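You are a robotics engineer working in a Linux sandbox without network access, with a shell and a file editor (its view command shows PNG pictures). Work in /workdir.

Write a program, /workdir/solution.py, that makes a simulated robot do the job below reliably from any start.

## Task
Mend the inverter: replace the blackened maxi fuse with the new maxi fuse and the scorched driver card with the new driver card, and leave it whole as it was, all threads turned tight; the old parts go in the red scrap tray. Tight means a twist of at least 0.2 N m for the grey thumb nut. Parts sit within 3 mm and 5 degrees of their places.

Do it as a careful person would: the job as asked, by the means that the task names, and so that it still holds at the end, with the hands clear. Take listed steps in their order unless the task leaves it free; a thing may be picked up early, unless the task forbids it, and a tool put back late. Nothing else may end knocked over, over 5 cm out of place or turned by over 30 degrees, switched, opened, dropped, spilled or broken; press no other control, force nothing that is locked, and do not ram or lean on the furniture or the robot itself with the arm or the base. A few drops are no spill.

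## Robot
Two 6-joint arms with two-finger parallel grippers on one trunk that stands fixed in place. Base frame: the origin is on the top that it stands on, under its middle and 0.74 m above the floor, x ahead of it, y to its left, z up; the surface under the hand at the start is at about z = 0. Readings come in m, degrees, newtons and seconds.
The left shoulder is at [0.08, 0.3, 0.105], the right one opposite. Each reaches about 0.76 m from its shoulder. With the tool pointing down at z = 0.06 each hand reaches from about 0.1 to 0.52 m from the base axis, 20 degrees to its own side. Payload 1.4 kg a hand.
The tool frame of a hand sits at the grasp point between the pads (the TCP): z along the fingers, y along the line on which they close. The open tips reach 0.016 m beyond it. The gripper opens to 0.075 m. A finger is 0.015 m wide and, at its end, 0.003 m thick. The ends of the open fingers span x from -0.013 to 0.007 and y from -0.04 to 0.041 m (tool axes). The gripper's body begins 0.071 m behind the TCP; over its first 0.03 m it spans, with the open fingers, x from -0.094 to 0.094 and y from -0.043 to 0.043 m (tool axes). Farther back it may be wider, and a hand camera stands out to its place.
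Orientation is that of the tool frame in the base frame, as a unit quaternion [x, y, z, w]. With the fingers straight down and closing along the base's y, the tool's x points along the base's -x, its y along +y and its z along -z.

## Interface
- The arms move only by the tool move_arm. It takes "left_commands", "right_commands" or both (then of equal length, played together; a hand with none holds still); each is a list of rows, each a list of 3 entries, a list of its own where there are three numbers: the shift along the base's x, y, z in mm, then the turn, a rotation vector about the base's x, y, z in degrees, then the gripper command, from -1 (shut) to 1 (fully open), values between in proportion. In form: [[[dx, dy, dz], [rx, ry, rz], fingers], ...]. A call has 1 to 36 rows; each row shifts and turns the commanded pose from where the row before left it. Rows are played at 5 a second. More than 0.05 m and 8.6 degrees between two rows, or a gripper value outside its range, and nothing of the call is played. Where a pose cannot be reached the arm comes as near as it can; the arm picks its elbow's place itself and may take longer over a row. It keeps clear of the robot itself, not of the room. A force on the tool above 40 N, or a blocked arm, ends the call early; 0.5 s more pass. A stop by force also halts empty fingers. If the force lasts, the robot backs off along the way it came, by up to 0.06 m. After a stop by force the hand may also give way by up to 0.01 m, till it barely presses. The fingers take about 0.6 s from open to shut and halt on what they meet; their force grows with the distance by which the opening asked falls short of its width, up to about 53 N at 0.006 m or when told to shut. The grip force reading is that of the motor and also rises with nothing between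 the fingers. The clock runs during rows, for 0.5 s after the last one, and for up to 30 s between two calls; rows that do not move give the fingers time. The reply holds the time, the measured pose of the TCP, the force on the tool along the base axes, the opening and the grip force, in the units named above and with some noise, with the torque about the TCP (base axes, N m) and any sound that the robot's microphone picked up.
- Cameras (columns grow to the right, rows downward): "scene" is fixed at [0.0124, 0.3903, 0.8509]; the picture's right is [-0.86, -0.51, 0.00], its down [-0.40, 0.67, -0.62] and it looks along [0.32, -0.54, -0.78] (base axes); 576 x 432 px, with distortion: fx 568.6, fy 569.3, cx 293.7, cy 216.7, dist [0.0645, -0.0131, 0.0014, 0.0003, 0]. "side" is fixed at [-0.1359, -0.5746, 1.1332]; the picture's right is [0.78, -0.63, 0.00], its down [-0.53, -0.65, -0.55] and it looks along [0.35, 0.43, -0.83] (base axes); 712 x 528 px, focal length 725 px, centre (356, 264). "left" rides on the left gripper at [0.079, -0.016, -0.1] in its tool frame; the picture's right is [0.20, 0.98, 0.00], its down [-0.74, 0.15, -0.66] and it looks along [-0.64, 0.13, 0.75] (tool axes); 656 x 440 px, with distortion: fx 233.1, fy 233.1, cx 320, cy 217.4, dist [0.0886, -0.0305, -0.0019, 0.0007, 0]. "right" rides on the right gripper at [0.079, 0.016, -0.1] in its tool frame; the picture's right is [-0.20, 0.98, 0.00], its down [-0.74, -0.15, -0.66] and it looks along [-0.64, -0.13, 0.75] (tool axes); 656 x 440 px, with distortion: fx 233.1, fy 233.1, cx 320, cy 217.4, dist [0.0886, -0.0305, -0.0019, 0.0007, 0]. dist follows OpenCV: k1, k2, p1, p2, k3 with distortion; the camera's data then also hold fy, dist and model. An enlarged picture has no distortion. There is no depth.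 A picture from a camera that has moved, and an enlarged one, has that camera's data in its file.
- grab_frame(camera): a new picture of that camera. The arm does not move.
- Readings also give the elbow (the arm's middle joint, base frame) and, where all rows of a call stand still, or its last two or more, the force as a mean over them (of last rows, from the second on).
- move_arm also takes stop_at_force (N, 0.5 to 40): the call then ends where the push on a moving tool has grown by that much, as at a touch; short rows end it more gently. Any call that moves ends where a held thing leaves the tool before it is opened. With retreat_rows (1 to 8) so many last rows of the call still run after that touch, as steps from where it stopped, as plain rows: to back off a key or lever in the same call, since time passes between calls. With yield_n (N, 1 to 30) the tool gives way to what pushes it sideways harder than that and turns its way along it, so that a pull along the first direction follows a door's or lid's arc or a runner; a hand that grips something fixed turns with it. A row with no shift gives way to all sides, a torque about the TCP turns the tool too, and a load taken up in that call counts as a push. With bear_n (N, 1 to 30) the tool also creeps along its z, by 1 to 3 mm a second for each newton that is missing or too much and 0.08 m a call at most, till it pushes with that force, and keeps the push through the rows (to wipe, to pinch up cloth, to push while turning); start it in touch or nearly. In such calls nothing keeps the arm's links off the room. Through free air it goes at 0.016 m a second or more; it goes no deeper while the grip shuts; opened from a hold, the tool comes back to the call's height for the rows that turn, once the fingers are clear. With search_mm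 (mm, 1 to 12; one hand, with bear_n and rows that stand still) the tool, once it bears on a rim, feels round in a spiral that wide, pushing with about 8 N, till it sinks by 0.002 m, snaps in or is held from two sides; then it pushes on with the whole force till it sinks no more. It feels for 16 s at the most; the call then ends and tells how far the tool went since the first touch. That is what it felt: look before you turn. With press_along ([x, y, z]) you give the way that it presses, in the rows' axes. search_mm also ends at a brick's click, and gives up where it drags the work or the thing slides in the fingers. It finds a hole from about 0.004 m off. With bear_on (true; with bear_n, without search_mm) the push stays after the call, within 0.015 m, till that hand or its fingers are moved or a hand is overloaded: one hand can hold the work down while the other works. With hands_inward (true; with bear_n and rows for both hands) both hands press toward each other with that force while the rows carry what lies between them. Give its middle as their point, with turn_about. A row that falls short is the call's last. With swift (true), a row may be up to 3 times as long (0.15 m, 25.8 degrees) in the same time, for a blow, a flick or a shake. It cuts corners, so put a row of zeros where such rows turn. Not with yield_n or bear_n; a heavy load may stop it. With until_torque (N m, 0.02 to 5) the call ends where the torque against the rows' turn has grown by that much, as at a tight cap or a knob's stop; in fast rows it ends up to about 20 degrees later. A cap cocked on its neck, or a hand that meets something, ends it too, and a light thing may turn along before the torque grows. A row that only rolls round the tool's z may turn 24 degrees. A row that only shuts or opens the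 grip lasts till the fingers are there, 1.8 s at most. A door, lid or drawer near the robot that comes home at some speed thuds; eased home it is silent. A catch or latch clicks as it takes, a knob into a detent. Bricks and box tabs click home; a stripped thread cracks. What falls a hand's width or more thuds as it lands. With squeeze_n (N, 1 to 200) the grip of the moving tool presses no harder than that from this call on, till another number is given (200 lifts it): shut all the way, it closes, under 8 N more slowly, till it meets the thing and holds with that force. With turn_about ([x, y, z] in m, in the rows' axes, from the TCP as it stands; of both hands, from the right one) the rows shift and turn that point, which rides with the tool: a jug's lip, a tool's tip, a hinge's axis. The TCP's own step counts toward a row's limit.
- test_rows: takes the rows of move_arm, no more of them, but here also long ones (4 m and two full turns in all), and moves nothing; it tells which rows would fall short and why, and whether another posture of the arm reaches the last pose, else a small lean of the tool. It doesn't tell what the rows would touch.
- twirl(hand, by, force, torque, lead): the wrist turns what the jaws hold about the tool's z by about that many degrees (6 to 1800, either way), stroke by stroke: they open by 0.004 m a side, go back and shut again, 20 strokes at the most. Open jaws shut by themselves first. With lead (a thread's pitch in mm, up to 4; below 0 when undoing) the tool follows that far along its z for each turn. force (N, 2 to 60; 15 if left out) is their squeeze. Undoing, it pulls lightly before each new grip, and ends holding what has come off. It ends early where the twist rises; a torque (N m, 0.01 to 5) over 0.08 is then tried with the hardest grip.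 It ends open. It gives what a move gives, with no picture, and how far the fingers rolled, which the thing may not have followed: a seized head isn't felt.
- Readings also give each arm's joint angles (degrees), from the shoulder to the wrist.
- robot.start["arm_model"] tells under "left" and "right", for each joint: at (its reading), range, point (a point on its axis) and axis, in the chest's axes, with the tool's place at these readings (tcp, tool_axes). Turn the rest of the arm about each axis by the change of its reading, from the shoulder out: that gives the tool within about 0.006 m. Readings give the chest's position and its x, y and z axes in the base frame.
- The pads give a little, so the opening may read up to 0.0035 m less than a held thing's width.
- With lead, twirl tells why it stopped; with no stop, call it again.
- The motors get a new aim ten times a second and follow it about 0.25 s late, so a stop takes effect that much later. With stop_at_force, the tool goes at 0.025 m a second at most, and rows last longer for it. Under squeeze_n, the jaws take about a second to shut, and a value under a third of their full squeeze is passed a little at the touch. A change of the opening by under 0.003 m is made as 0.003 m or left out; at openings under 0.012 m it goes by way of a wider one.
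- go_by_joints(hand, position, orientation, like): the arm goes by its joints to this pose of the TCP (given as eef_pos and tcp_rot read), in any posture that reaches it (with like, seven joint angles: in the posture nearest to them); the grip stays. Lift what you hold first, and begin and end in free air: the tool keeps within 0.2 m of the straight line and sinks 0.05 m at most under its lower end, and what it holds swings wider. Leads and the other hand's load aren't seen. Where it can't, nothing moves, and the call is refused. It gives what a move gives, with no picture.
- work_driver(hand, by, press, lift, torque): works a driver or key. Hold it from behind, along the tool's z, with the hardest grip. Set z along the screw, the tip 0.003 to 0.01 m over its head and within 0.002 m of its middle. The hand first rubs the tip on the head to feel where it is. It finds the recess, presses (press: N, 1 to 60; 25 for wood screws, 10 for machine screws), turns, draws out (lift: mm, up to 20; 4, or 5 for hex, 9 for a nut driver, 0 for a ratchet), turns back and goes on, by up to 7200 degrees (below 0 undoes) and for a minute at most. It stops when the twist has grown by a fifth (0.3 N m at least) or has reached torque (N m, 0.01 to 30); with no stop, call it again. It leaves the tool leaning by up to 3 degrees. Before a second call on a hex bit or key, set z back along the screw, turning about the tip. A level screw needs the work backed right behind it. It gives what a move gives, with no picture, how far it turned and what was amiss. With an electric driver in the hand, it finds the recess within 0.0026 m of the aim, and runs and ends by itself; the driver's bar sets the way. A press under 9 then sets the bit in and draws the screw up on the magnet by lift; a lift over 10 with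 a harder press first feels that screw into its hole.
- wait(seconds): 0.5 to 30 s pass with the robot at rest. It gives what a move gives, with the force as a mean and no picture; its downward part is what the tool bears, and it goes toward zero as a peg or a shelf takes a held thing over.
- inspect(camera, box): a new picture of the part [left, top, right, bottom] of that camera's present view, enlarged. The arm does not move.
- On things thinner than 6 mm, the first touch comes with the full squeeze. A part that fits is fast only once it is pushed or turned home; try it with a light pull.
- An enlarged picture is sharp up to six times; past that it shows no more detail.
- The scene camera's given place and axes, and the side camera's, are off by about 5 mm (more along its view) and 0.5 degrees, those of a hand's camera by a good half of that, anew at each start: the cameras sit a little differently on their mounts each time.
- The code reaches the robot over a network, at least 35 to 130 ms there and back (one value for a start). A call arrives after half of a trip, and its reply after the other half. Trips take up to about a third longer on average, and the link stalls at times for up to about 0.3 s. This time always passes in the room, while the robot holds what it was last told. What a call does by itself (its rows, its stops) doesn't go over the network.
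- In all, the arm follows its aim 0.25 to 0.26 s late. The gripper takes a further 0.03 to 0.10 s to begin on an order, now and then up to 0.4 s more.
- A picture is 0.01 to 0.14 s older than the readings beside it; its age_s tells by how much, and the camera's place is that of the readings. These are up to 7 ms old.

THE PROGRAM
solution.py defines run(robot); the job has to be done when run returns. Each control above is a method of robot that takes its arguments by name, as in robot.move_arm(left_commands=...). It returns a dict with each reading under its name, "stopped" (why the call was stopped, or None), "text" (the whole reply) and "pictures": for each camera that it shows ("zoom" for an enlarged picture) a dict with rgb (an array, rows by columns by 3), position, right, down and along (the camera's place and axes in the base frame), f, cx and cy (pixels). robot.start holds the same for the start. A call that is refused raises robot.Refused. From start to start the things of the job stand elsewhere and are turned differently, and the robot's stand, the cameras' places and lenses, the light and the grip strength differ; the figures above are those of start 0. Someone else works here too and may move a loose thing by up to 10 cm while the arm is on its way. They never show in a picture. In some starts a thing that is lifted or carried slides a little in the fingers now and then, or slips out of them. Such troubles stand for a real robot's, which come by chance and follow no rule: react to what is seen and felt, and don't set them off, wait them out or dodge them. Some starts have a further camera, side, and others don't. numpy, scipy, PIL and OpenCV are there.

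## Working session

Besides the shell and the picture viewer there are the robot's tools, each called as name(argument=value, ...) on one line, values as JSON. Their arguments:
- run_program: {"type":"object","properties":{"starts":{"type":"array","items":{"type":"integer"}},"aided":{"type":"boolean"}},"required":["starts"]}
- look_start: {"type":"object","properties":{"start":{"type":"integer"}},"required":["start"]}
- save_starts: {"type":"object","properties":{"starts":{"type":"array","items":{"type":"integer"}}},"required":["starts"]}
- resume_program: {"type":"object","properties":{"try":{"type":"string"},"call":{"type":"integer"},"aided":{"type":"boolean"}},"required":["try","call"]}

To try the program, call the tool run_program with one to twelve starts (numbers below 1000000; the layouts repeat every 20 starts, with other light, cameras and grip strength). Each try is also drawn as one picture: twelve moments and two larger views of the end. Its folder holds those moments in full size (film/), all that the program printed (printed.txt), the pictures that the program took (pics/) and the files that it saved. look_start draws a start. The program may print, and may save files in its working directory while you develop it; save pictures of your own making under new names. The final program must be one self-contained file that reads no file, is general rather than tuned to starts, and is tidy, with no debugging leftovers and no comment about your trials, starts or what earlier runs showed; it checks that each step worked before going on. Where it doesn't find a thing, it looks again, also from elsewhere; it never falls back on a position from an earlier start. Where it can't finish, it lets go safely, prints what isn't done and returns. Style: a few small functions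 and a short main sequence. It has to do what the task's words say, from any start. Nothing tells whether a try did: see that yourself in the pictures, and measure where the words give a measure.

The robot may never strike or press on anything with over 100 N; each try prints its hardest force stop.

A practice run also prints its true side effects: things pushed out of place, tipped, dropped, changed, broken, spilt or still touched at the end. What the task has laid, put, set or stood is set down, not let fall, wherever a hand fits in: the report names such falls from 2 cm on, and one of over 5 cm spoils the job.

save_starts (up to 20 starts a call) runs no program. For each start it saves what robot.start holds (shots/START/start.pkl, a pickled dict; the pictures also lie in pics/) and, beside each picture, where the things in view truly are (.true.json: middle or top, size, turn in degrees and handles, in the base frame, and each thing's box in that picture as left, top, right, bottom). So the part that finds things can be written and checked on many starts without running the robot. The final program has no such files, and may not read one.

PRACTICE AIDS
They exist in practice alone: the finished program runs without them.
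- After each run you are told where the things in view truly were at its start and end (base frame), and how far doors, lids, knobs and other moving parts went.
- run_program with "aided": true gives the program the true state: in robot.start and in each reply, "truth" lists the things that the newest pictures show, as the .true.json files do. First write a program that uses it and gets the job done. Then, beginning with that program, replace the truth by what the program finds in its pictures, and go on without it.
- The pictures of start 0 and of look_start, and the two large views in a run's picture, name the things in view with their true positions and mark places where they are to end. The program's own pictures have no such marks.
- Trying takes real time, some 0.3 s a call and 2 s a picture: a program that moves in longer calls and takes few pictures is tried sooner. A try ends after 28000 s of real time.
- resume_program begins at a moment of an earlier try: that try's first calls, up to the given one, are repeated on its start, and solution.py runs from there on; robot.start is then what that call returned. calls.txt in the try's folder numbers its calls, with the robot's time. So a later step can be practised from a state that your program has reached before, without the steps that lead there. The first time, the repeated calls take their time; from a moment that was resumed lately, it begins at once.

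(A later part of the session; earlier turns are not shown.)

```bash
cd /workdir && wc -l dev/core.py dev/things.py dev/job.py && cat dev/job.py | head -420
```

```text
  739 dev/core.py
  252 dev/things.py
  879 dev/job.py
 1870 total

# ---------------------------------------------------------------- what stands in the way

ROOM = [box((0, 0), (900, 900), -7), box((50, 0), (162, 382), 2),
        Solid(np.array([(x, y, z) for x, z in ((222, 0), (415, 0), (415, 265)) for y in (-260, 260)])),
        box((0, -770), (900, 100), 900), Solid(block(200, 200, 900, 250) + (235, 625, 0))]
FIXTURES = ([box((x, y), half, 22) for x in (-62, 177) for y, half in ((-165, (9, 19)), (-240, (5, 25)))]
            + [box((138, 245), (35, 50), 12), box((0, 5), (63, 104), 32), box((27, 0), (22, 75), 52)]
            + [box(pin, (4, 4), 72) for pin in PINS])
PILLARS = [box(stud, (4, 4), 87) for stud in STUDS]
LEANS = (15, 0, 30, 40, -15, -28)
PARKING = {COVER: (-12, 245, 82), GUARD: (138, 245, 28)}


def obstacles(*apart):
    return [thing for thing in ROOM + FIXTURES + PILLARS + [thing for thing in THINGS if not thing.lost] if thing not in apart]


def descent(hand, frame):
    """A pose, and those on the way down to it."""
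    return [frame] + [hand.eased(shifted(frame, Z * up)) for up in np.arange(SAFE - frame[2, 3], 5, -28)]

# ---------------------------------------------------------------- looking


def withdraw(hand):
    """Park an arm beside its end of the board."""
    foot = hand.placed[:3, 3]
    aside = max(0, hand.side * foot[1] + (440 if hand.side > 0 else 285))
    place = foot + (max(205 ** 2 - aside ** 2, 70 ** 2) ** .5, -hand.side * aside, 45)
    if norm(hand.place - place) > 40:
        hand.travel(tool(place, hand.bearing(place), 10))


def screens(thing, eye):
    """The blocks of other things that lie next to a thing or hide some of it."""
    points = apply(thing.frame, thing.wires[::5, :3])
    return [apply(other.frame, solid.points) for other in THINGS if other is not thing and not other.lost
            for solid in other.body + other.trim if norm(other.place - thing.place) < 80
            or solid.hides(apply(inv(other.frame), points), apply(inv(other.frame), eye)).any()]


def better(*found):
    """Of some poses, each with its score, the best."""
    return max(found, key=lambda entry: entry[1])


def see(hand, thing, spread, tries=8):
    """Look closely for a thing near the pose that it is thought to have, and correct that pose."""
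    picture = hand.zoom(thing.place, (.5 * norm(thing.size) + 2.5 * max(spread[:3])) * (2 if thing in NUTS else 1))
    fingers = hand.fingers(hand.true())
    if hand.other.load is thing:
        fingers += hand.other.fingers(thing.frame @ inv(hand.other.held))
    fingers += screens(thing, picture.frame[:3, 3])
    frame, score = thing.track(picture, thing.frame, spread, fingers, tries)
    if score < .5 and tries:
        frame, score = better((frame, score), thing.track(picture, thing.frame, 2 * np.array(spread), fingers, 24))
    if score > .3:
        thing.frame = frame
        if hand.load is thing:
            hand.held = inv(hand.true()) @ frame
    return score > .3


def sight_gap(hand, frame, place, *apart):
    """How closely the line from a place to the camera of a hand at a pose passes what may hide that place."""
    way = np.linspace(place + 10 * Z, (frame @ hand.mount)[:3, 3], 24)
    return min(thing.distance(way).min() for thing in (COVER, *NUTS, *FIXTURES[5:7]) if thing in obstacles(*apart))


def hover(hand, place, thing=None):
    """Look down on a place, with the board in view if that can be; whether the hand has room to do so."""
    toward = heading(np.array([110, np.clip(place[1], -250, 250), 0]) - place)
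    least = place[2] + max(70, norm(thing.size) * .7) if thing and not hand.load else SAFE
    back = pose(X * max(0, norm(thing.size) - 70) / 4) if thing else pose()
    outward, options = turn(Z * hand.bearing(place)) @ X, []
    yaws, heights = hand.bearing(place) + np.arange(-100, 101, 20), (least, least + 30, max(least, SAFE) + 20)
    for yaw, height, out in itertools.product(yaws, heights, (0, 50)):
        frame = hand.eased(tool((*(place + out * outward)[:2], height), yaw) @ back)
        hidden = np.clip(17 - sight_gap(hand, frame, place, thing), 0, 14)
        cost = abs(wrap(yaw - toward)) / 30 + height / 25 + out / 10 + hidden
        options.append((cost, 75, descent(hand, frame)))
    if hand.best(options, obstacles(hand.load), 20)[0] is None:
        return False
    withdraw(hand.other)
    if not hand.load:
        hand.opening(75)
    hand.travel(hand.choose(options, obstacles(hand.load), 20)[1][0])
    hand.locate()
    return True


def look_at(hands, place, thing=None):
    """Hover over a place with the nearer hand, or with the other if it is hardly farther; returns the hand that does."""
    distances = [norm(place - hand.placed[:3, 3]) for hand in hands]
    for distance, hand in sorted(zip(distances, hands), key=lambda entry: entry[0]):
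        if distance < min(distances) + 220 and hover(hand, place, thing):
            return hand


def fixed_pictures(robot):
    for name in ('scene', 'side'):
        if name in robot.start['pictures']:
            data = robot.grab_frame(camera=name)['pictures'][name]
            yield Picture(data, white_balance(data['rgb'], (1.015, 1, .95)))


def views(hands, near):
    """Pictures of the table: from the hands as they are, from the fixed cameras, and from the hands round a place."""
    for hand in sorted(hands, key=lambda hand: norm(hand.place - near)):
        yield hand.picture()
    for hand in hands:
        withdraw(hand)
    for picture in fixed_pictures(hands[0].robot):
        picture.frame = hands[0].base @ picture.frame
        yield picture
    places = itertools.product((-230, -100, 30, 150), range(-360, 361, 120), [60])
    for place in sorted(places, key=lambda place: norm(place - near))[:10]:
        hand = look_at(hands, np.array(place, float))
        if hand:
            yield hand.picture()


def sightings(hands, thing):
    """Places where a thing may lie: under where it was last, then wherever a patch of its colour and size shows."""
    near, area, level = thing.place, np.prod(np.sort(thing.size)[1:]), thing.height + 6
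    if near[2] > 0:
        yield np.r_[near[:2], apply(thing.seat, thing.middle)[2] if thing.over_seat else ground(near) + thing.height]
    for picture in views(hands, near):
        places = [thing.resting(picture, picture.project(np.r_[rim.mean(0), level]), thing.tilts[0])
                  for rim in patches(picture, thing.colour(picture), level) if .2 < cv2.contourArea(rim) / area < 2.5]
        places = [place for place in places if -385 < place[0] < 225 and norm(place - near) < (280 if near[2] > 0 else 500)]
        yield from sorted(places, key=lambda place: norm(place - near))[:3]


def mistaken(thing, place):
    """Whether another nut lies at a place where a nut is looked for."""
    return thing in NUTS and any(norm((nut.place - place)[:2]) < 18 for nut in NUTS if nut is not thing and not nut.lost)


def look_alikes(thing):
    """The blocks of other things that may be taken for a nut."""
    blocks = [(nut, *nut.body) for nut in NUTS if nut is not thing] + [(COVER, *COVER.trim)] if thing in NUTS else []
    return [apply(other.frame, solid.points) for other, solid in blocks if not other.lost]


def make_out(hands, thing, place):
    """Look at a place from close by; whether the thing lies there or next to it."""
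    for _ in range(2):
        hand = look_at(hands, place, thing)
        if not hand:
            break
        picture, fingers = hand.zoom(place, .5 * norm(thing.size) + 22), hand.fingers(hand.true()) + look_alikes(thing)
        frame, score = thing.lying(picture, place, fingers)
        if norm((place - thing.seat[:3, 3])[:2]) < 30:
            frame, score = better((frame, score), thing.track(picture, thing.seat, [8, 8, 8, 4, 4, 6], fingers, 16))
        place, expected = apply(frame, thing.middle), place
        if score < .25 or mistaken(thing, place):
            break
        if score > .45 and norm(place - expected) < 15 + norm(thing.size) / 10:
            thing.frame, thing.lost = frame, False
            return True
    return False


def find(hand, thing):
    """Find how a thing lies, if that is not known."""
    hands, tried = (hand, hand.other), []
    for place in sightings(hands, thing) if thing.lost else ():
        if all(norm((place - other)[:2]) > 20 for other in tried) and not mistaken(thing, place):
            tried.append(place)
            if make_out(hands, thing, place) or len(tried) > 12:
                break
    if thing.lost:
        thing.upset = True
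        raise Failed(f'the {thing.name} is not to be seen')

# ---------------------------------------------------------------- taking and setting down


def close_on(hand, thing, width, opening=0):
    hand.jaws(opening)
    if abs(hand.width - width + .8) > 2.5:
        raise Failed(f'the fingers have missed the {thing.name}')
    hand.load, hand.held, hand.span, thing.lost = thing, inv(hand.true()) @ thing.frame, hand.width, False


def release(hand, by=18):
    hand.load = None
    hand.jaws(hand.width + by)


def come_down(hand, grip, over=18):
    hand.glide(shifted(grip, Z * over))
    hand.settle(shifted(grip, Z * over), 1, 1.2)
    hand.glide(grip, 5)


def reach_for(hand, thing, grip, opening, unseen):
    """Bring the open fingers round a thing, after looking from close by that it is still there, unless it may go unseen."""
    hand.opening(opening)
    hand.travel(shifted(grip, 30 * Z))
    hand.locate()
    before, middle = thing.frame, thing.place
    if not (unseen or see(hand, thing, np.r_[abs(before[:3, :3].T) @ (5, 5, 2), 3, 3, 3])) or norm(thing.place - middle) > 15:
        return False
    yaw = angles(thing.frame[:3, :3] @ before[:3, :3].T)[2] * (thing not in NUTS)
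    come_down(hand, pose(thing.place, turn(Z * yaw)) @ shifted(grip, -middle))
    return True


def take(hand, thing, grips):
    """Grip a loose thing. grips(hand, thing) gives the ways to do so, as (cost, opening, poses, width)."""
    def blind(grip):
        return sight_gap(hand, shifted(grip, 30 * Z), thing.place, thing) < 6

    for again in range(3):
        if hand.load is not thing:
            find(hand, thing)
            withdraw(hand.other)
            options = [(cost + 3 * blind(frames[0]), opening, frames, width)
                       for cost, opening, frames, width in grips(hand, thing)]
            thing.lost = True
            opening, (grip, *_), width = hand.choose(options, obstacles(thing), 6)
            if reach_for(hand, thing, grip, opening, again and (thing.upset or blind(grip))):
                close_on(hand, thing, width)
    if hand.load is not thing:
        raise Failed(f'the {thing.name} does not stay in its place')


def carry(hand, frame, over):
    """Carry the load to a height over a pose, then look where the hand is and how the load sits in it."""
    height = max(SAFE, 105 + hand.place[2] - hand.load.lowest(hand.load.frame))
    hand.travel(shifted(frame, Z * over) @ inv(hand.held), height)
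    hand.locate()
    return see(hand, hand.load, [3, 3, 3, 3, 3, 3])


def set_down(hand, frame):
    """Set the load down so that it touches what it would touch at a pose."""
    thing = hand.load
    carry(hand, frame, 16)
    target = hand.eased(frame @ inv(hand.held))
    target = shifted(target, Z * (thing.lowest(frame) - thing.lowest(target @ hand.held)))
    hand.settle(shifted(target, Z * 16), 2, 2)
    hand.glide(shifted(target, -Z * 3), 4)
    thing.left_at(shifted(frame, (thing.place - apply(frame, thing.middle)) * (X + Y)))
    release(hand)
    hand.rise(SAFE)


def take_somehow(hand, thing, grips):
    """Lift a loose thing, with the other hand if that one holds it or can take it better; returns the hand that has it."""
    def merit(hand):
        return hand.best(grips(hand, thing), obstacles(thing), 6)[1]

    holder = hand.other if hand.other.load else hand
    if not holder.load:
        find(hand, thing)
        if merit(hand) < 0:
            withdraw(hand)
            holder = max(hand, hand.other, key=merit)
        take(holder, thing, grips)
        holder.glide(shifted(holder.true(), 30 * Z), 6)
    return holder


def pick_up(hand, thing, grips, suits, better_place):
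    """Get a loose thing into a hand in a grip that suits; if it lies badly for that, it is first laid in a better place."""
    for _ in range(5):
        holder = take_somehow(hand, thing, grips)
        if holder is hand and suits(hand):
            return
        set_down(holder, better_place(holder, hand))
    raise Failed(f'the {thing.name} cannot be taken the right way')

# ---------------------------------------------------------------- the nuts


def on_knob(top, yaw):
    """The tool's pose on a nut. Its lean puts the wrist right above the nut."""
    return tool(top - 5 * Z, yaw, 15) @ pose(-8 * Z)


def headings(hand, top):
    """The headings, from least to greatest, through which the hand can turn a nut."""
    def reach(sense):
        yaws = hand.bearing(top) + sense * np.arange(0, 130, 2)
        return list(itertools.takewhile(lambda yaw: hand.room(on_knob(top, yaw)) > 4, yaws))[-1]
    return reach(-1), reach(1)


def stroke(hand, top, start, end, grip=on_knob(0 * Z, 0)):
    return [hand.joints(pose(top, turn(Z * yaw)) @ grip) for yaw in np.linspace(start, end, int(abs(end - start) / 21) + 2)[1:]]


def nearest(hands, place):
    hand = min(hands, key=lambda hand: norm(place - hand.placed[:3, 3]))
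    withdraw(hand.other)
    return hand


def comes_free(hand):
    """Pull lightly, and again till what the fingers hold either comes along or holds back."""
    start = hand.true()
    for force in (5, 6, 7, 8, 9):
        hand.push(force * Z)
        risen, pull = hand.place[2] - start[2, 3], -hand.force[2]
        if risen > 11 or pull > (5.5 if risen < 3 else 10):
            break
    free = risen > 6 and pull < 9 and hand.squeeze > 8
    hand.let_up()
    if risen > 3 and not free:
        hand.glide(start, 3)
    return free


def askew(held):
    """How far the axis of a nut, at a pose in the tool's frame, is from the one that it is turned about."""
    return slant(on_knob(0 * Z, 0) @ held)


def ready_to_turn(hand):
    return askew(hand.held) < 11


def by_knob(hand, nut):
    """Ways to grip a loose nut; the cheapest hold it as it is turned."""
    knob = apply(nut.frame, -5 * Z)
    knob[2] = max(knob[2], nut.lowest(nut.frame) + 10.5)
    for turned, pitch in itertools.product(range(-105, 106, 15), LEANS):
        grip = tool(knob, hand.bearing(knob) + turned, pitch) @ pose(-8 * Z)
        if abs(grip[:3, 1] @ nut.frame[:3, 2]) < .17:
            yield abs(turned) / 30 + min(askew(inv(grip) @ nut.frame), 40 + abs(pitch - 40)) / 4, 44, descent(hand, grip), 25.8


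def nut_place(hand, taker):
    """A pose to put the held nut down at: in the taker's reach, as upright and as near its mark as can be."""
    nut, options = hand.load, []
    around = obstacles(nut, *ROOM[:2])
    reserved = [box(PARKING[thing], thing.size[:2] / 2 + 25, 60) for thing in PARKING]
    for x, y in itertools.product((118, 150, 90, -92, -150), range(-364, 365, 28)):
        top = np.array((x, y, ground((x, y)) + 17))
        retake = [(0, 44, [on_knob(top, taker.bearing(top))])]
        if min(thing.distance(top) for thing in around + reserved) > 30 and taker.best(retake, around)[1] > 4:
            for turned, pitch in itertools.product((0, -45, 45, -90, 90), LEANS):
                frame = tool(top, hand.bearing(top) + turned, pitch) @ hand.held
                frame = shifted(frame, np.r_[(top - apply(frame, nut.middle))[:2], ground(top) - nut.lowest(frame)])
                grip = frame @ inv(hand.held)
                if hand.shape(grip, 46)[:, 2].min() > ground(top):
                    cost = norm(top - (118, nut.seat[1, 3], 25)) / 25 + abs(turned) / 15 + slant(frame) / 2
                    options.append((cost, 46, [grip], frame))
    return hand.choose(options, around, 12)[-1]


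def round_nut(hand, top, yaw):
    """Bring the open fingers round a nut that is on its stud."""
    hand.opening(58)
    hand.travel(on_knob(top + 40 * Z, hand.bearing(top)))
    hand.locate()
    hand.swing(on_knob(top + 24 * Z, yaw))
    hand.locate()
    come_down(hand, on_knob(top, yaw), 24)
    hand.settle(on_knob(top, yaw), 1.8, 2.5)


def wind_back(hand, top, yaw):
    """Take the fingers round a nut to a new heading, wide open and a little raised so that they catch on nothing."""
    hand.jaws(58)
    now = hand.bearing(top) + wrap(heading(hand.true()[:3, 1]) - 90 - hand.bearing(top))
    hand.follow(stroke(hand, top + 4 * Z, now, yaw), swift=True)
    if norm(hand.place - on_knob(top, yaw)[:3, 3]) > 18:
        raise Failed('a finger has caught on a nut')
    hand.settle(on_knob(top, yaw), 1.8, 2.5)


def grip_knob(hand, nut, opening):
    hand.jaws(opening)
    if not 24 < hand.width < 28:
        nut.lost = True
        raise Failed('the fingers have missed a nut')


def unscrew(hand, nut):
    """Turn a nut off its stud, and keep hold of it."""
    top = np.r_[nut.seat[:2, 3], min(nut.frame[2, 3], 103.5)]
    first, last = headings(hand, top)
    round_nut(hand, top, first)
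    for _ in range(20):
        grip_knob(hand, nut, 21)
        top[2] = min(top[2] + (last - first) / 360, 103.5)
        hand.follow(stroke(hand, top, first, last), swift=True)
        nut.frame = pose(top)
        if top[2] > 102 and comes_free(hand):
            nut.frame = hand.true() @ inv(on_knob(0 * Z, 0))
            close_on(hand, nut, 25.8, 20)
            hand.rise(SAFE)
            return
        wind_back(hand, top, first)
    raise Failed('a nut does not come off')


def take_off(hands, nut):
    hand = nearest(hands, nut.seat[:3, 3])
    find(hand, nut)
    if nut.over_seat and not hand.load:
        unscrew(hand, nut)
    pick_up(hand, nut, by_knob, ready_to_turn, nut_place)
    set_down(hand, nut_place(hand, hand))


def start_thread(hand, nut):
    """Put the held nut on its stud and turn it till the thread holds it."""
    top = nut.seat[:3, 3] + 7 * Z
    first, last = headings(hand, top)
    hand.held = inv(hand.true()) @ pose(nut.frame[:3, 3], (hand.true() @ inv(on_knob(0 * Z, 0)))[:3, :3])
    carry(hand, pose(top, turn(Z * hand.bearing(top))), 20)
    grip = shifted(on_knob(0 * Z, 0), -(on_knob(0 * Z, 0) @ hand.held)[:3, 3])
    for offset in ((0, 0, 0), (0, 0, 0), (2, 0, 0), (-2, 0, 0), (0, 2, 0), (0, -2, 0)):
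        hand.rise(top[2] + 15)
```

```bash
cd /workdir && sed -n 420,879p dev/job.py
```

```text
        hand.rise(top[2] + 15)
        above = pose(top + offset + 8 * Z, turn(Z * last)) @ grip
        hand.swing(shifted(above, 6 * Z))
        hand.locate()
        hand.glide(above, 4)
        hand.settle(above, .6, 1)
        hand.glide(shifted(above, -9 * Z), 2)
        hand.push(-4 * Z)
        hand.follow(stroke(hand, top + offset, last, first, grip), -4 * Z)
        hand.let_up()
        if not comes_free(hand):
            hand.load, nut.frame = None, pose(top - Z)
            return
    set_down(hand, nut_place(hand, hand))
    nut.lost = nut.upset = True
    raise Failed('a nut does not take its thread')


def nip_up(hand, nut, top, yaw):
    """Turn a nut on by small steps, with the hardest grip; whether it is tight."""
    grip_knob(hand, nut, 20)
    twists = []
    for step in range(10):
        hand.follow(stroke(hand, top, yaw - 2.5 * step, yaw - 2.5 * (step + 1)))
        show(hand, f'twist {hand.torque[2]:.2f}')
        twists.append(hand.torque[2])
        if step > 2 and not .2 < twists[-1] < .62:
            break
    hand.let_up()
    hand.jaws(44)
    return max(twists) > .44 and twists[-1] > .28


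def tighten(hand, nut):
    """Run a nut down with a grip that slips once it seats, and then turn it tight."""
    top, seats = np.r_[nut.seat[:2, 3], nut.frame[2, 3]], False
    first, last = headings(hand, top)
    if hand.place[2] > top[2] + 20:
        round_nut(hand, top, last)
    else:
        wind_back(hand, top, last)
    for _ in range(24):
        if seats and nip_up(hand, nut, top, last):
            hand.rise(SAFE)
            return
        grip_knob(hand, nut, 23)
        top[2] = max(top[2] - (last - first) / 360, nut.seat[2, 3])
        hand.follow(stroke(hand, top, last - 10 * seats, first), swift=True)
        show(hand, f'twist {hand.torque[2]:.2f}')
        nut.frame, seats = pose(top), hand.torque[2] > .17 or top[2] == nut.seat[2, 3]
        wind_back(hand, top, last)
    raise Failed('a nut does not come tight')


def screw_on(hands, nut):
    hand = nearest(hands, nut.seat[:3, 3])
    if hand.load or nut.lost or not nut.over_seat:
        find(hand, nut)
        if nut.over_seat:
            take(hand, nut, by_knob)
        else:
            pick_up(hand, nut, by_knob, ready_to_turn, nut_place)
        if not nut.over_seat or comes_free(hand):
            start_thread(hand, nut)
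        release(hand, 19)
    tighten(hand, nut)
    if nut.frame[2, 3] > nut.seat[2, 3] + 2:
        unscrew(hand, nut)
        raise Failed('a nut has jammed before it was down')

# ---------------------------------------------------------------- the cover and the guard


def by_handle(hand, thing):
    """Ways to grip the cover or the guard so that it reaches its parking place; the cheapest reach its seat too."""
    width, depth = (16, 0) if thing is COVER else (13.5, 7.5)
    for yaw, pitch in itertools.product((-90, 90), range(-20, 41, 5)):
        grip, cost = tool(Z * depth, yaw, pitch), abs(pitch - 12) / 10
        frames = descent(hand, thing.frame @ grip) + descent(hand, pose(PARKING[thing]) @ grip)
        high = shifted(thing.seat, 68 * Z) @ grip
        lean = norm(untwist(inv(high) @ hand.eased(high)))
        yield cost + lean / 2, width + 20, frames + [thing.seat @ grip, hand.eased(high)], width
        yield cost + 12, width + 20, frames, width


def above(hand, frame, height):
    """The tool's pose that has the middle of the load's underside at a height over where it is at a pose."""
    target, underside = hand.eased(shifted(frame, Z * height) @ inv(hand.held)), 2 * hand.load.middle
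    return shifted(target, apply(frame, underside) + Z * height - apply(target @ hand.held, underside))


def lift(hand, thing):
    if hand.load is not thing:
        take(hand, thing, by_handle)
        hand.locate()
        see(hand, thing, [2, 2, 2, 1, 1, 1], 2)
        hand.glide(above(hand, thing.frame, 68 if thing is COVER else 45), 5)


def lift_off(hand, thing):
    lift(hand, thing)
    set_down(hand, pose(PARKING[thing]))


def put_back(hand, thing):
    lift(hand, thing)
    if hand.room(thing.seat @ inv(hand.held)) < 0:
        lift_off(hand, thing)
        lift(hand, thing)
    height = 66 if thing is COVER else 22
    carry(hand, thing.seat, height)
    hand.settle(above(hand, thing.seat, height), 1, .7)
    for offset in ((0, 0, 0), (0, 0, 0), (2, 0, 0), (-2, 0, 0), (0, 2, 0), (0, -2, 0)):
        hand.glide(shifted(thing.seat, Z * 13) @ inv(hand.held), 5)
        hand.locate()
        see(hand, thing, [2, 2, 2, 1, 1, 1], 2)
        target = shifted(thing.seat, offset) @ inv(hand.held)
        hand.settle(shifted(target, Z * 13), .5, .5)
        hand.glide(shifted(target, -2 * Z), 2)
        hand.push(-5 * Z)
        show(hand, f'on {untwist(inv(thing.seat) @ thing.frame)}')
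        if thing.frame[2, 3] < thing.seat[2, 3] + 2.5:
            hand.let_up()
            release(hand)
            hand.rise(SAFE + 10)
            return
    raise Failed(f'the {thing.name} does not go on')

# ---------------------------------------------------------------- the old parts


def upright(hand, pitch):
    """The tool's pose on the faces of a standing part, in the part's frame."""
    return tool(-6 * Z, 90 * hand.side, pitch) @ pose(-8 * Z)


def from_own_side(hand, grip, opening):
    """Bring the open fingers round something in the chassis, keeping to the hand's own side of it."""
    hand.opening(opening)
    hand.travel(tool((grip[0, 3], grip[1, 3] - 70 * hand.side, SAFE), 90 * hand.side, 8))
    hand.locate()
    hand.glide(shifted(grip, Z * (SAFE - 15 - grip[2, 3])))
    hand.locate()
    come_down(hand, grip, 32)
    hand.settle(grip, 1.2, 2)


def hold_down(hand, keep_off):
    """Grip the stud on the hand's own side, and press the chassis against the board and its stops."""
    stud = np.array((-51, -86 * hand.side, 73))
    holds = [(abs(pitch - 45) / 10, 26, [tool(stud, 90 * hand.side, pitch) @ pose(-8 * Z)]) for pitch in range(25, 61, 5)]
    opening, (grip,) = hand.choose(holds, obstacles(*PILLARS) + keep_off, 25)
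    from_own_side(hand, grip, opening)
    hand.jaws(0)
    if not 2 < hand.width < 12:
        raise Failed('the fingers have missed the stud')


def pull_out(hand, part):
    """Pull a part from its socket while the other hand holds the chassis."""
    holder, opening = hand.other, part.size[0] + 15
    grip = part.seat @ upright(hand, 12 if part is OLD_FUSE else 40)
    way = Z + (apply(grip, -TOOL) - grip[:3, 3]) / norm(TOOL)
    way, links = way / way[2], hand.joints(grip)
    sprung = hand.true(links + hand.strain(links, 23 * way))
    withdraw(hand)
    hold_down(holder, hand.solids(grip, opening) + hand.solids(sprung, opening))
    from_own_side(hand, grip, opening)
    close_on(hand, part, part.size[0] - .4)
    holder.push(np.array((0, 17 * holder.side, -20)))
    for force in range(19, 36, 4):
        hand.push(force * way)
        if part.frame[2, 3] > part.seat[2, 3] + 12 and abs(hand.force[2]) < 10:
            break
    else:
        hand.relax()
        release(hand)
        part.frame = part.seat
    holder.relax()
    holder.jaws(26)
    hand.rise(105)
    holder.glide(holder.true() @ pose(-40 * Z))
    withdraw(holder)
    if not hand.load:
        raise Failed(f'the {part.name} does not come out')


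def tray_places(hand):
    """Ways to lay the load in the tray; the cheapest leave it lying low, beside what is there already."""
    part = hand.load
    for along, turned, pitch, lean in itertools.product((-26, 26), range(-90, 91, 30), (10, 30, 50), (0, -30, 30)):
        spot = apply(TRAY.frame, along * X)
        frame = hand.eased(tool((*spot[:2], 45), hand.bearing(spot) + turned, pitch) @ pose(rotation=turn(X * lean))) @ hand.held
        frame = shifted(frame, np.r_[(spot - apply(frame, part.middle))[:2], 12 - part.lowest(frame)])
        taken = any(norm((other.place - spot)[:2]) < 25 for other in (OLD_FUSE, OLD_CARD) if other is not part)
        grip = frame @ inv(hand.held)
        yield apply(frame, part.middle)[2] / 3 + abs(turned) / 90 + 5 * taken, hand.width + 18, descent(hand, grip), frame


def discard(hand):
    part = hand.load
    TRAY.lost = TRAY.lost or not (hover(hand, TRAY.place) and see(hand, TRAY, [6, 6, 3, 1, 1, 6]))
    find(hand, TRAY)
    withdraw(hand.other)
    walls = [Solid(apply(TRAY.frame, block(*half, 0, -25) + side * np.array(middle)))
             for half, middle in (((3, 45), (63, 0, 0)), ((65, 3), (0, 43, 0))) for side in (-1, 1)]
    set_down(hand, hand.choose(tray_places(hand), obstacles(TRAY, OLD_FUSE, OLD_CARD) + walls)[-1])
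    part.frame = part.laid((*part.place[:2], 12 + part.height), 0, part.tilts[0])
    hover(hand, TRAY.place + 50 * Z)
    picture = hand.zoom(TRAY.place, 85)
    floor = apply(TRAY.frame, np.stack(np.broadcast_arrays(np.arange(-58, 59)[:, None], np.arange(-38, 39), -12), -1))
    covered = sample(np.float32(~TRAY.colour(picture)), picture.project(floor))[norm(floor - part.place, axis=2) < 45].sum()
    show(hand, f'covered {covered:.0f}')
    if covered < .35 * part.size[1] * part.size[2]:
        part.lost = True
        raise Failed(f'the {part.name} is not in the tray')


def scrap(hand, part):
    find(hand, part)
    if part.seated:
        pull_out(hand, part)
    if hand.load or hand.other.load or TRAY.distance(np.r_[part.place[:2], 20]) > -3:
        discard(take_somehow(hand, part, pinches))

# ---------------------------------------------------------------- the new parts


def pinches(hand, part, lie=None):
    """Ways to pinch a lying part. The cheapest take its width and leave its top ahead and free, as it is handed over."""
    lie, width = part.frame if lie is None else lie, part.size[1]

    def way(spot, sunk, yaw, pitch):
        return descent(hand, tool(apply(lie, spot) - sunk * Z, heading(lie[:3, 2]) + yaw, pitch) @ pose((-3.5, 0, -16)))

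    spots, length, sunk = ((17, 12, 6), 33.5, 3.5) if part in (FUSE, OLD_FUSE) else ((7,), 9, 1)
    for yaw, (rank, down), pitch in itertools.product((0, 180), enumerate(spots), (35, 26, 15, 0, -12, -22)):
        cost = (35 - pitch) / 15 if yaw == rank == 0 and pitch > 20 else 2 + abs(pitch) / 50
        frames = way(-down * Z, 3.5, yaw, pitch)
        for play in (14, 9):
            yield cost + rank / 2 + (14 - play) / 8, width + play, frames, width - .4
    for yaw, aside, pitch in itertools.product((90, -90, 70, -70, 110, -110), (-8.3, 8.3), (20, 0, -15, -30)):
        yield 4 + abs(abs(yaw) - 90) / 10 + abs(pitch) / 50, length + 14, way((0, aside, -length / 2), sunk, yaw, pitch), length


def by_faces(giver):
    """Grips on the faces of a pinched part, in the part's frame, each with its gap to the fingers that pinch it."""
    part, pinching = giver.load, [Solid(points) for points in giver.fingers(giver.true())]
    for pitch, aside in itertools.product(range(12, 37, 6), (0, -1.5, -3)):
        grip = shifted(upright(giver.other, pitch), (0, (30 - pitch) / 5 + aside, 2.5))
        edges = np.vstack([Solid(points).wires(2)[:, :3] for points in giver.fingers(part.frame @ grip, part.size[0] + 18)])
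        yield grip, pitch, min(solid.distance(edges).min() for solid in pinching)


def ready_to_pass(hand):
    """Whether the pinched part's top points ahead and leaves the other hand's fingers room."""
    if hand.load is FUSE and hand.held[2, 0] > 0:
        hand.held = hand.held @ pose(rotation=turn(Z * 180))
        hand.bring_load()
    return hand.held[0, 2] < -.75 and any(gap > 1.5 for *_, gap in by_faces(hand))


def part_place(hand, taker):
    """A pose to lay the held part down at, from which the taker can pinch it the right way."""
    part, options, good = hand.load, [], 0
    tilt = min(part.tilts + [-tilt for tilt in part.tilts], key=lambda tilt: abs(np.sin(np.radians(tilt)) + part.frame[2, 0]))
    for x, y in sorted(itertools.product(range(-110, 141, 25), range(-210, 181, 30)), key=norm):
        spot = apply(hand.base, (220 + x, y - 160, 0))
        spot[2] = ground(spot) + part.height
        if good < 12 and abs(spot[0] + 122) > 35 and min(thing.distance(spot) for thing in obstacles(part, *ROOM)) > 38:
            for turned in range(-105, 106, 15):
                lie = part.laid(spot, taker.bearing(spot) + turned + 180 * (tilt < 0), tilt)
                frames = descent(hand, shifted(lie @ inv(hand.held), 3 * Z))
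                if min(map(hand.room, frames)) > 3 and hand.clearance(frames[0], hand.width + 18, obstacles(part)) > 0:
                    merit = taker.best(itertools.islice(pinches(taker, part, lie), 0, 4, 2), obstacles(part), 6)[1]
                    good += merit > 4
                    cramped = max(0, 210 - norm((spot - taker.placed[:3, 3])[:2])) / 25
                    cost = norm([x, y]) / 100 + abs(turned) / 100 + cramped - max(merit, -3)
                    options.append((cost, hand.width + 18, frames, lie))
    return hand.choose(options, obstacles(part), 7)[-1]


def hand_over(giver, taker):
    """Pass a part from a pinch by its width to a grip by its faces."""
    part = giver.load
    pitch = 30 + np.degrees(np.arcsin(giver.held[2, 2]))
    meetings = [(out / 10, 50, [giver.eased(giver.base @ tool((175 + out, -50 - aside, 120), 100, pitch))])
                for out, aside in ((0, 0), (25, 10), (50, 25), (70, 40))]
    giver.travel(giver.choose(meetings, obstacles(part), 15)[1][0])
    see(giver, part, [3, 1, 3, 1, 6, 1], 4)
    opening = part.size[0] + 18
    options = [(pitch / 12 - min(gap, 5), opening, [part.frame @ shifted(grip, back * Z) for back in (0, 60)], grip)
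               for grip, pitch, gap in by_faces(giver)]
    grip = taker.choose(options, obstacles(part))[-1]
    taker.opening(opening)
    taker.travel(part.frame @ shifted(grip, 60 * Z), 170)
    for back, spread, tries in ((60, 10, 30), (26, 4, 10), (16, 2, 4), (0, 2, 4)):
        taker.glide(part.frame @ shifted(grip, back * Z), max(4, back / 4))
        if not see(taker, part, [spread] * 3 + [spread / 5] * 3, tries):
            raise Failed(f'the {part.name} is not seen in the other hand')
        if back < 20:
            taker.settle(part.frame @ shifted(grip, back * Z), 1, 1.5)
    close_on(taker, part, part.size[0] - .4)
    release(giver)
    giver.glide(giver.true() @ pose(-50 * Z))
    withdraw(giver)
    see(taker, part, [3, 4, 4, 4, 3, 3], 24)


def over_socket(hand, part, offset):
    """Bring the held part's tip onto the mouth of its socket."""
    socket = SOCKETS[part]
    depth = socket.seat[2, 3] - part.lowest(part.seat)
    hand.glide(shifted(part.seat, Z * (depth + 7)) @ inv(hand.held), 5)
    socket.frame = socket.seat
    see(hand, socket, [2, 2, .4, .3, .3, 1], 0)
    target = shifted(socket.frame @ inv(socket.seat) @ part.seat, offset) @ inv(hand.held)
    hand.settle(shifted(target, Z * (depth + 7)), .5, .8)
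    hand.glide(shifted(target, Z * depth), 2)


def press_in(hand, part):
    """Press the held part down, harder and harder while it sinks into its socket; whether it has snapped in."""
    for force in (6, 11, 16, 21, 26, 30):
        hand.push(-force * Z)
        show(hand, f'in {untwist(inv(part.seat) @ part.frame)} {truth(hand.robot, part.name[4:])}')
        snapped = 'snap' in hand.reply['text']
        if snapped or force > 6 and part.lowest(part.frame) > SOCKETS[part].frame[2, 3] - 2.5:
            break
    if snapped:
        hand.push(-20 * Z)
    hand.let_up()
    return snapped


def plug(hand, part):
    """Push the held part home in its socket, and try it with a light pull."""
    carry(hand, part.seat, 30)
    for x, y in 2 * ((-.5, 1.2), (-1.2, 1.2), (-.5, .2), (-1, 2.2), (.3, 1.2)):
        over_socket(hand, part, (x, y, 0))
        show(hand, f'at {untwist(inv(SOCKETS[part].frame @ inv(SOCKETS[part].seat) @ part.seat) @ part.frame)} {truth(hand.robot, part.name[4:])}')
        snapped = press_in(hand, part)
        see(hand, part, [2, 2, 2, 2, 1, 1])
        ray = apply(part.frame, -30 * Z) - (hand.true() @ hand.mount)[:3, 3]
        sunk = SOCKETS[part].frame[2, 3] - part.lowest(part.frame)
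        if abs(sunk) < 3 and not snapped:
            hand.held = inv(hand.true()) @ shifted(part.frame, ray * sunk / ray[2])
        elif not comes_free(hand):
            if not snapped:
                press_in(hand, part)
            release(hand, 10)
            part.frame = part.seat
            hand.rise(SAFE)
            return
    raise Failed(f'the {part.name} does not go in')


def fit_new(left, right, part):
    if left.load is not part or abs(left.held[1, 0]) < .8:
        pick_up(right, part, pinches, ready_to_pass, part_place)
        hand_over(right, left)
    plug(left, part)

# ---------------------------------------------------------------- the start


def get_ready(hands):
    """Find the board, and calibrate each hand's camera and joints on it."""
    board, count = better(*map(find_board, fixed_pictures(hands[0].robot)))
    if count < 80:
        raise Failed('the board is not to be seen')
    for hand in hands:
        hand.placed = inv(board) @ hand.foot
    for hand, y in zip(hands, (260, -470)):
        for x, yaw in ((-20, 0), (30, 30), (-50, -30), (60, -30)):
            hand.travel(tool((x, y, 135), yaw))
            if hand.calibrate():
                break
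        hand.opening(75)
        for x, yaw in ((0, 10), (40, 30), (60, -20)):
            hand.swing(tool((x, -240 * hand.side, 150), yaw * hand.side))
            hand.balance()
            if hand.locate():
                break
        else:
            raise Failed(f'the {hand.name} camera does not show the board')


def survey(hand):
    for thing in (TRAY, FUSE, CARD):
        find(hand, thing)


def recover(hand):
    """Bring a hand back into free air after a step has failed."""
    hand.relax()
    if not hand.load and hand.squeeze > 5:
        hand.jaws(hand.width + 14)
    hand.rise(SAFE)


def attempt(hands, step, *arguments):
    """Do a step, and again from where things stand if it fails; whether it worked."""
    for _ in range(6):
        try:
            step(*arguments)
            return True
        except Failed as trouble:
            print(f'Trouble: {trouble}.')
            for hand in sorted(hands, key=lambda hand: -hand.place[2]):
                with contextlib.suppress(Failed):
                    recover(hand)
    return False


def plan(left, right):
    for thing in (TRAY, FUSE, CARD):
        thing.frame, thing.lost = pose((-60, -220, -99)), True
    return [('find the board', get_ready, (left, right)),
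            ('look round', survey, right),
            *[('take a nut off', take_off, (left, right), nut) for nut in NUTS],
            ('take the cover off', lift_off, left, COVER),
            ('take the guard off', lift_off, left, GUARD),
            ('scrap the old fuse', scrap, left, OLD_FUSE),
            ('fit the new fuse', fit_new, left, right, FUSE),
            ('scrap the old card', scrap, right, OLD_CARD),
            ('fit the new card', fit_new, left, right, CARD),
            ('put the guard back', put_back, left, GUARD),
            ('put the cover back', put_back, left, COVER),
            *[('screw a nut on', screw_on, (left, right), nut) for nut in NUTS]]


def spare_places(hand):
    """Ways to lay the load, as it is held, on a free part of the table."""
    thing = hand.load
    for x, y, turned in itertools.product(range(-260, 170, 40), range(-440, 441, 40), (-90, 0, 90)):
        spot = np.array((x, y, 30.))
        frame = tool(spot, hand.bearing(spot) + turned, 15) @ hand.held
        frame = shifted(frame, Z * (ground(spot) - thing.lowest(frame)))
        if min(other.distance(apply(frame, thing.middle)) for other in obstacles(thing, *ROOM)) > norm(thing.size) / 2:
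            yield norm(spot - hand.place) / 100, hand.width + 18, descent(hand, frame @ inv(hand.held)), frame


def finish(hand):
    """Lay down what a hand still holds, and park it."""
    with contextlib.suppress(Failed):
        if hand.load:
            set_down(hand, hand.choose(spare_places(hand), obstacles(hand.load))[-1])
        withdraw(hand)


def run(robot):
    left, right = Hand(robot, 'left'), Hand(robot, 'right')
    left.other, right.other = right, left
    steps = plan(left, right)
    while steps and attempt((left, right), *steps[0][1:]):
        steps.pop(0)
    finish(left)
    finish(right)
    print('Not done: ' + ', '.join(step[0] for step in steps) + '.' if steps else 'The inverter is mended.')
```

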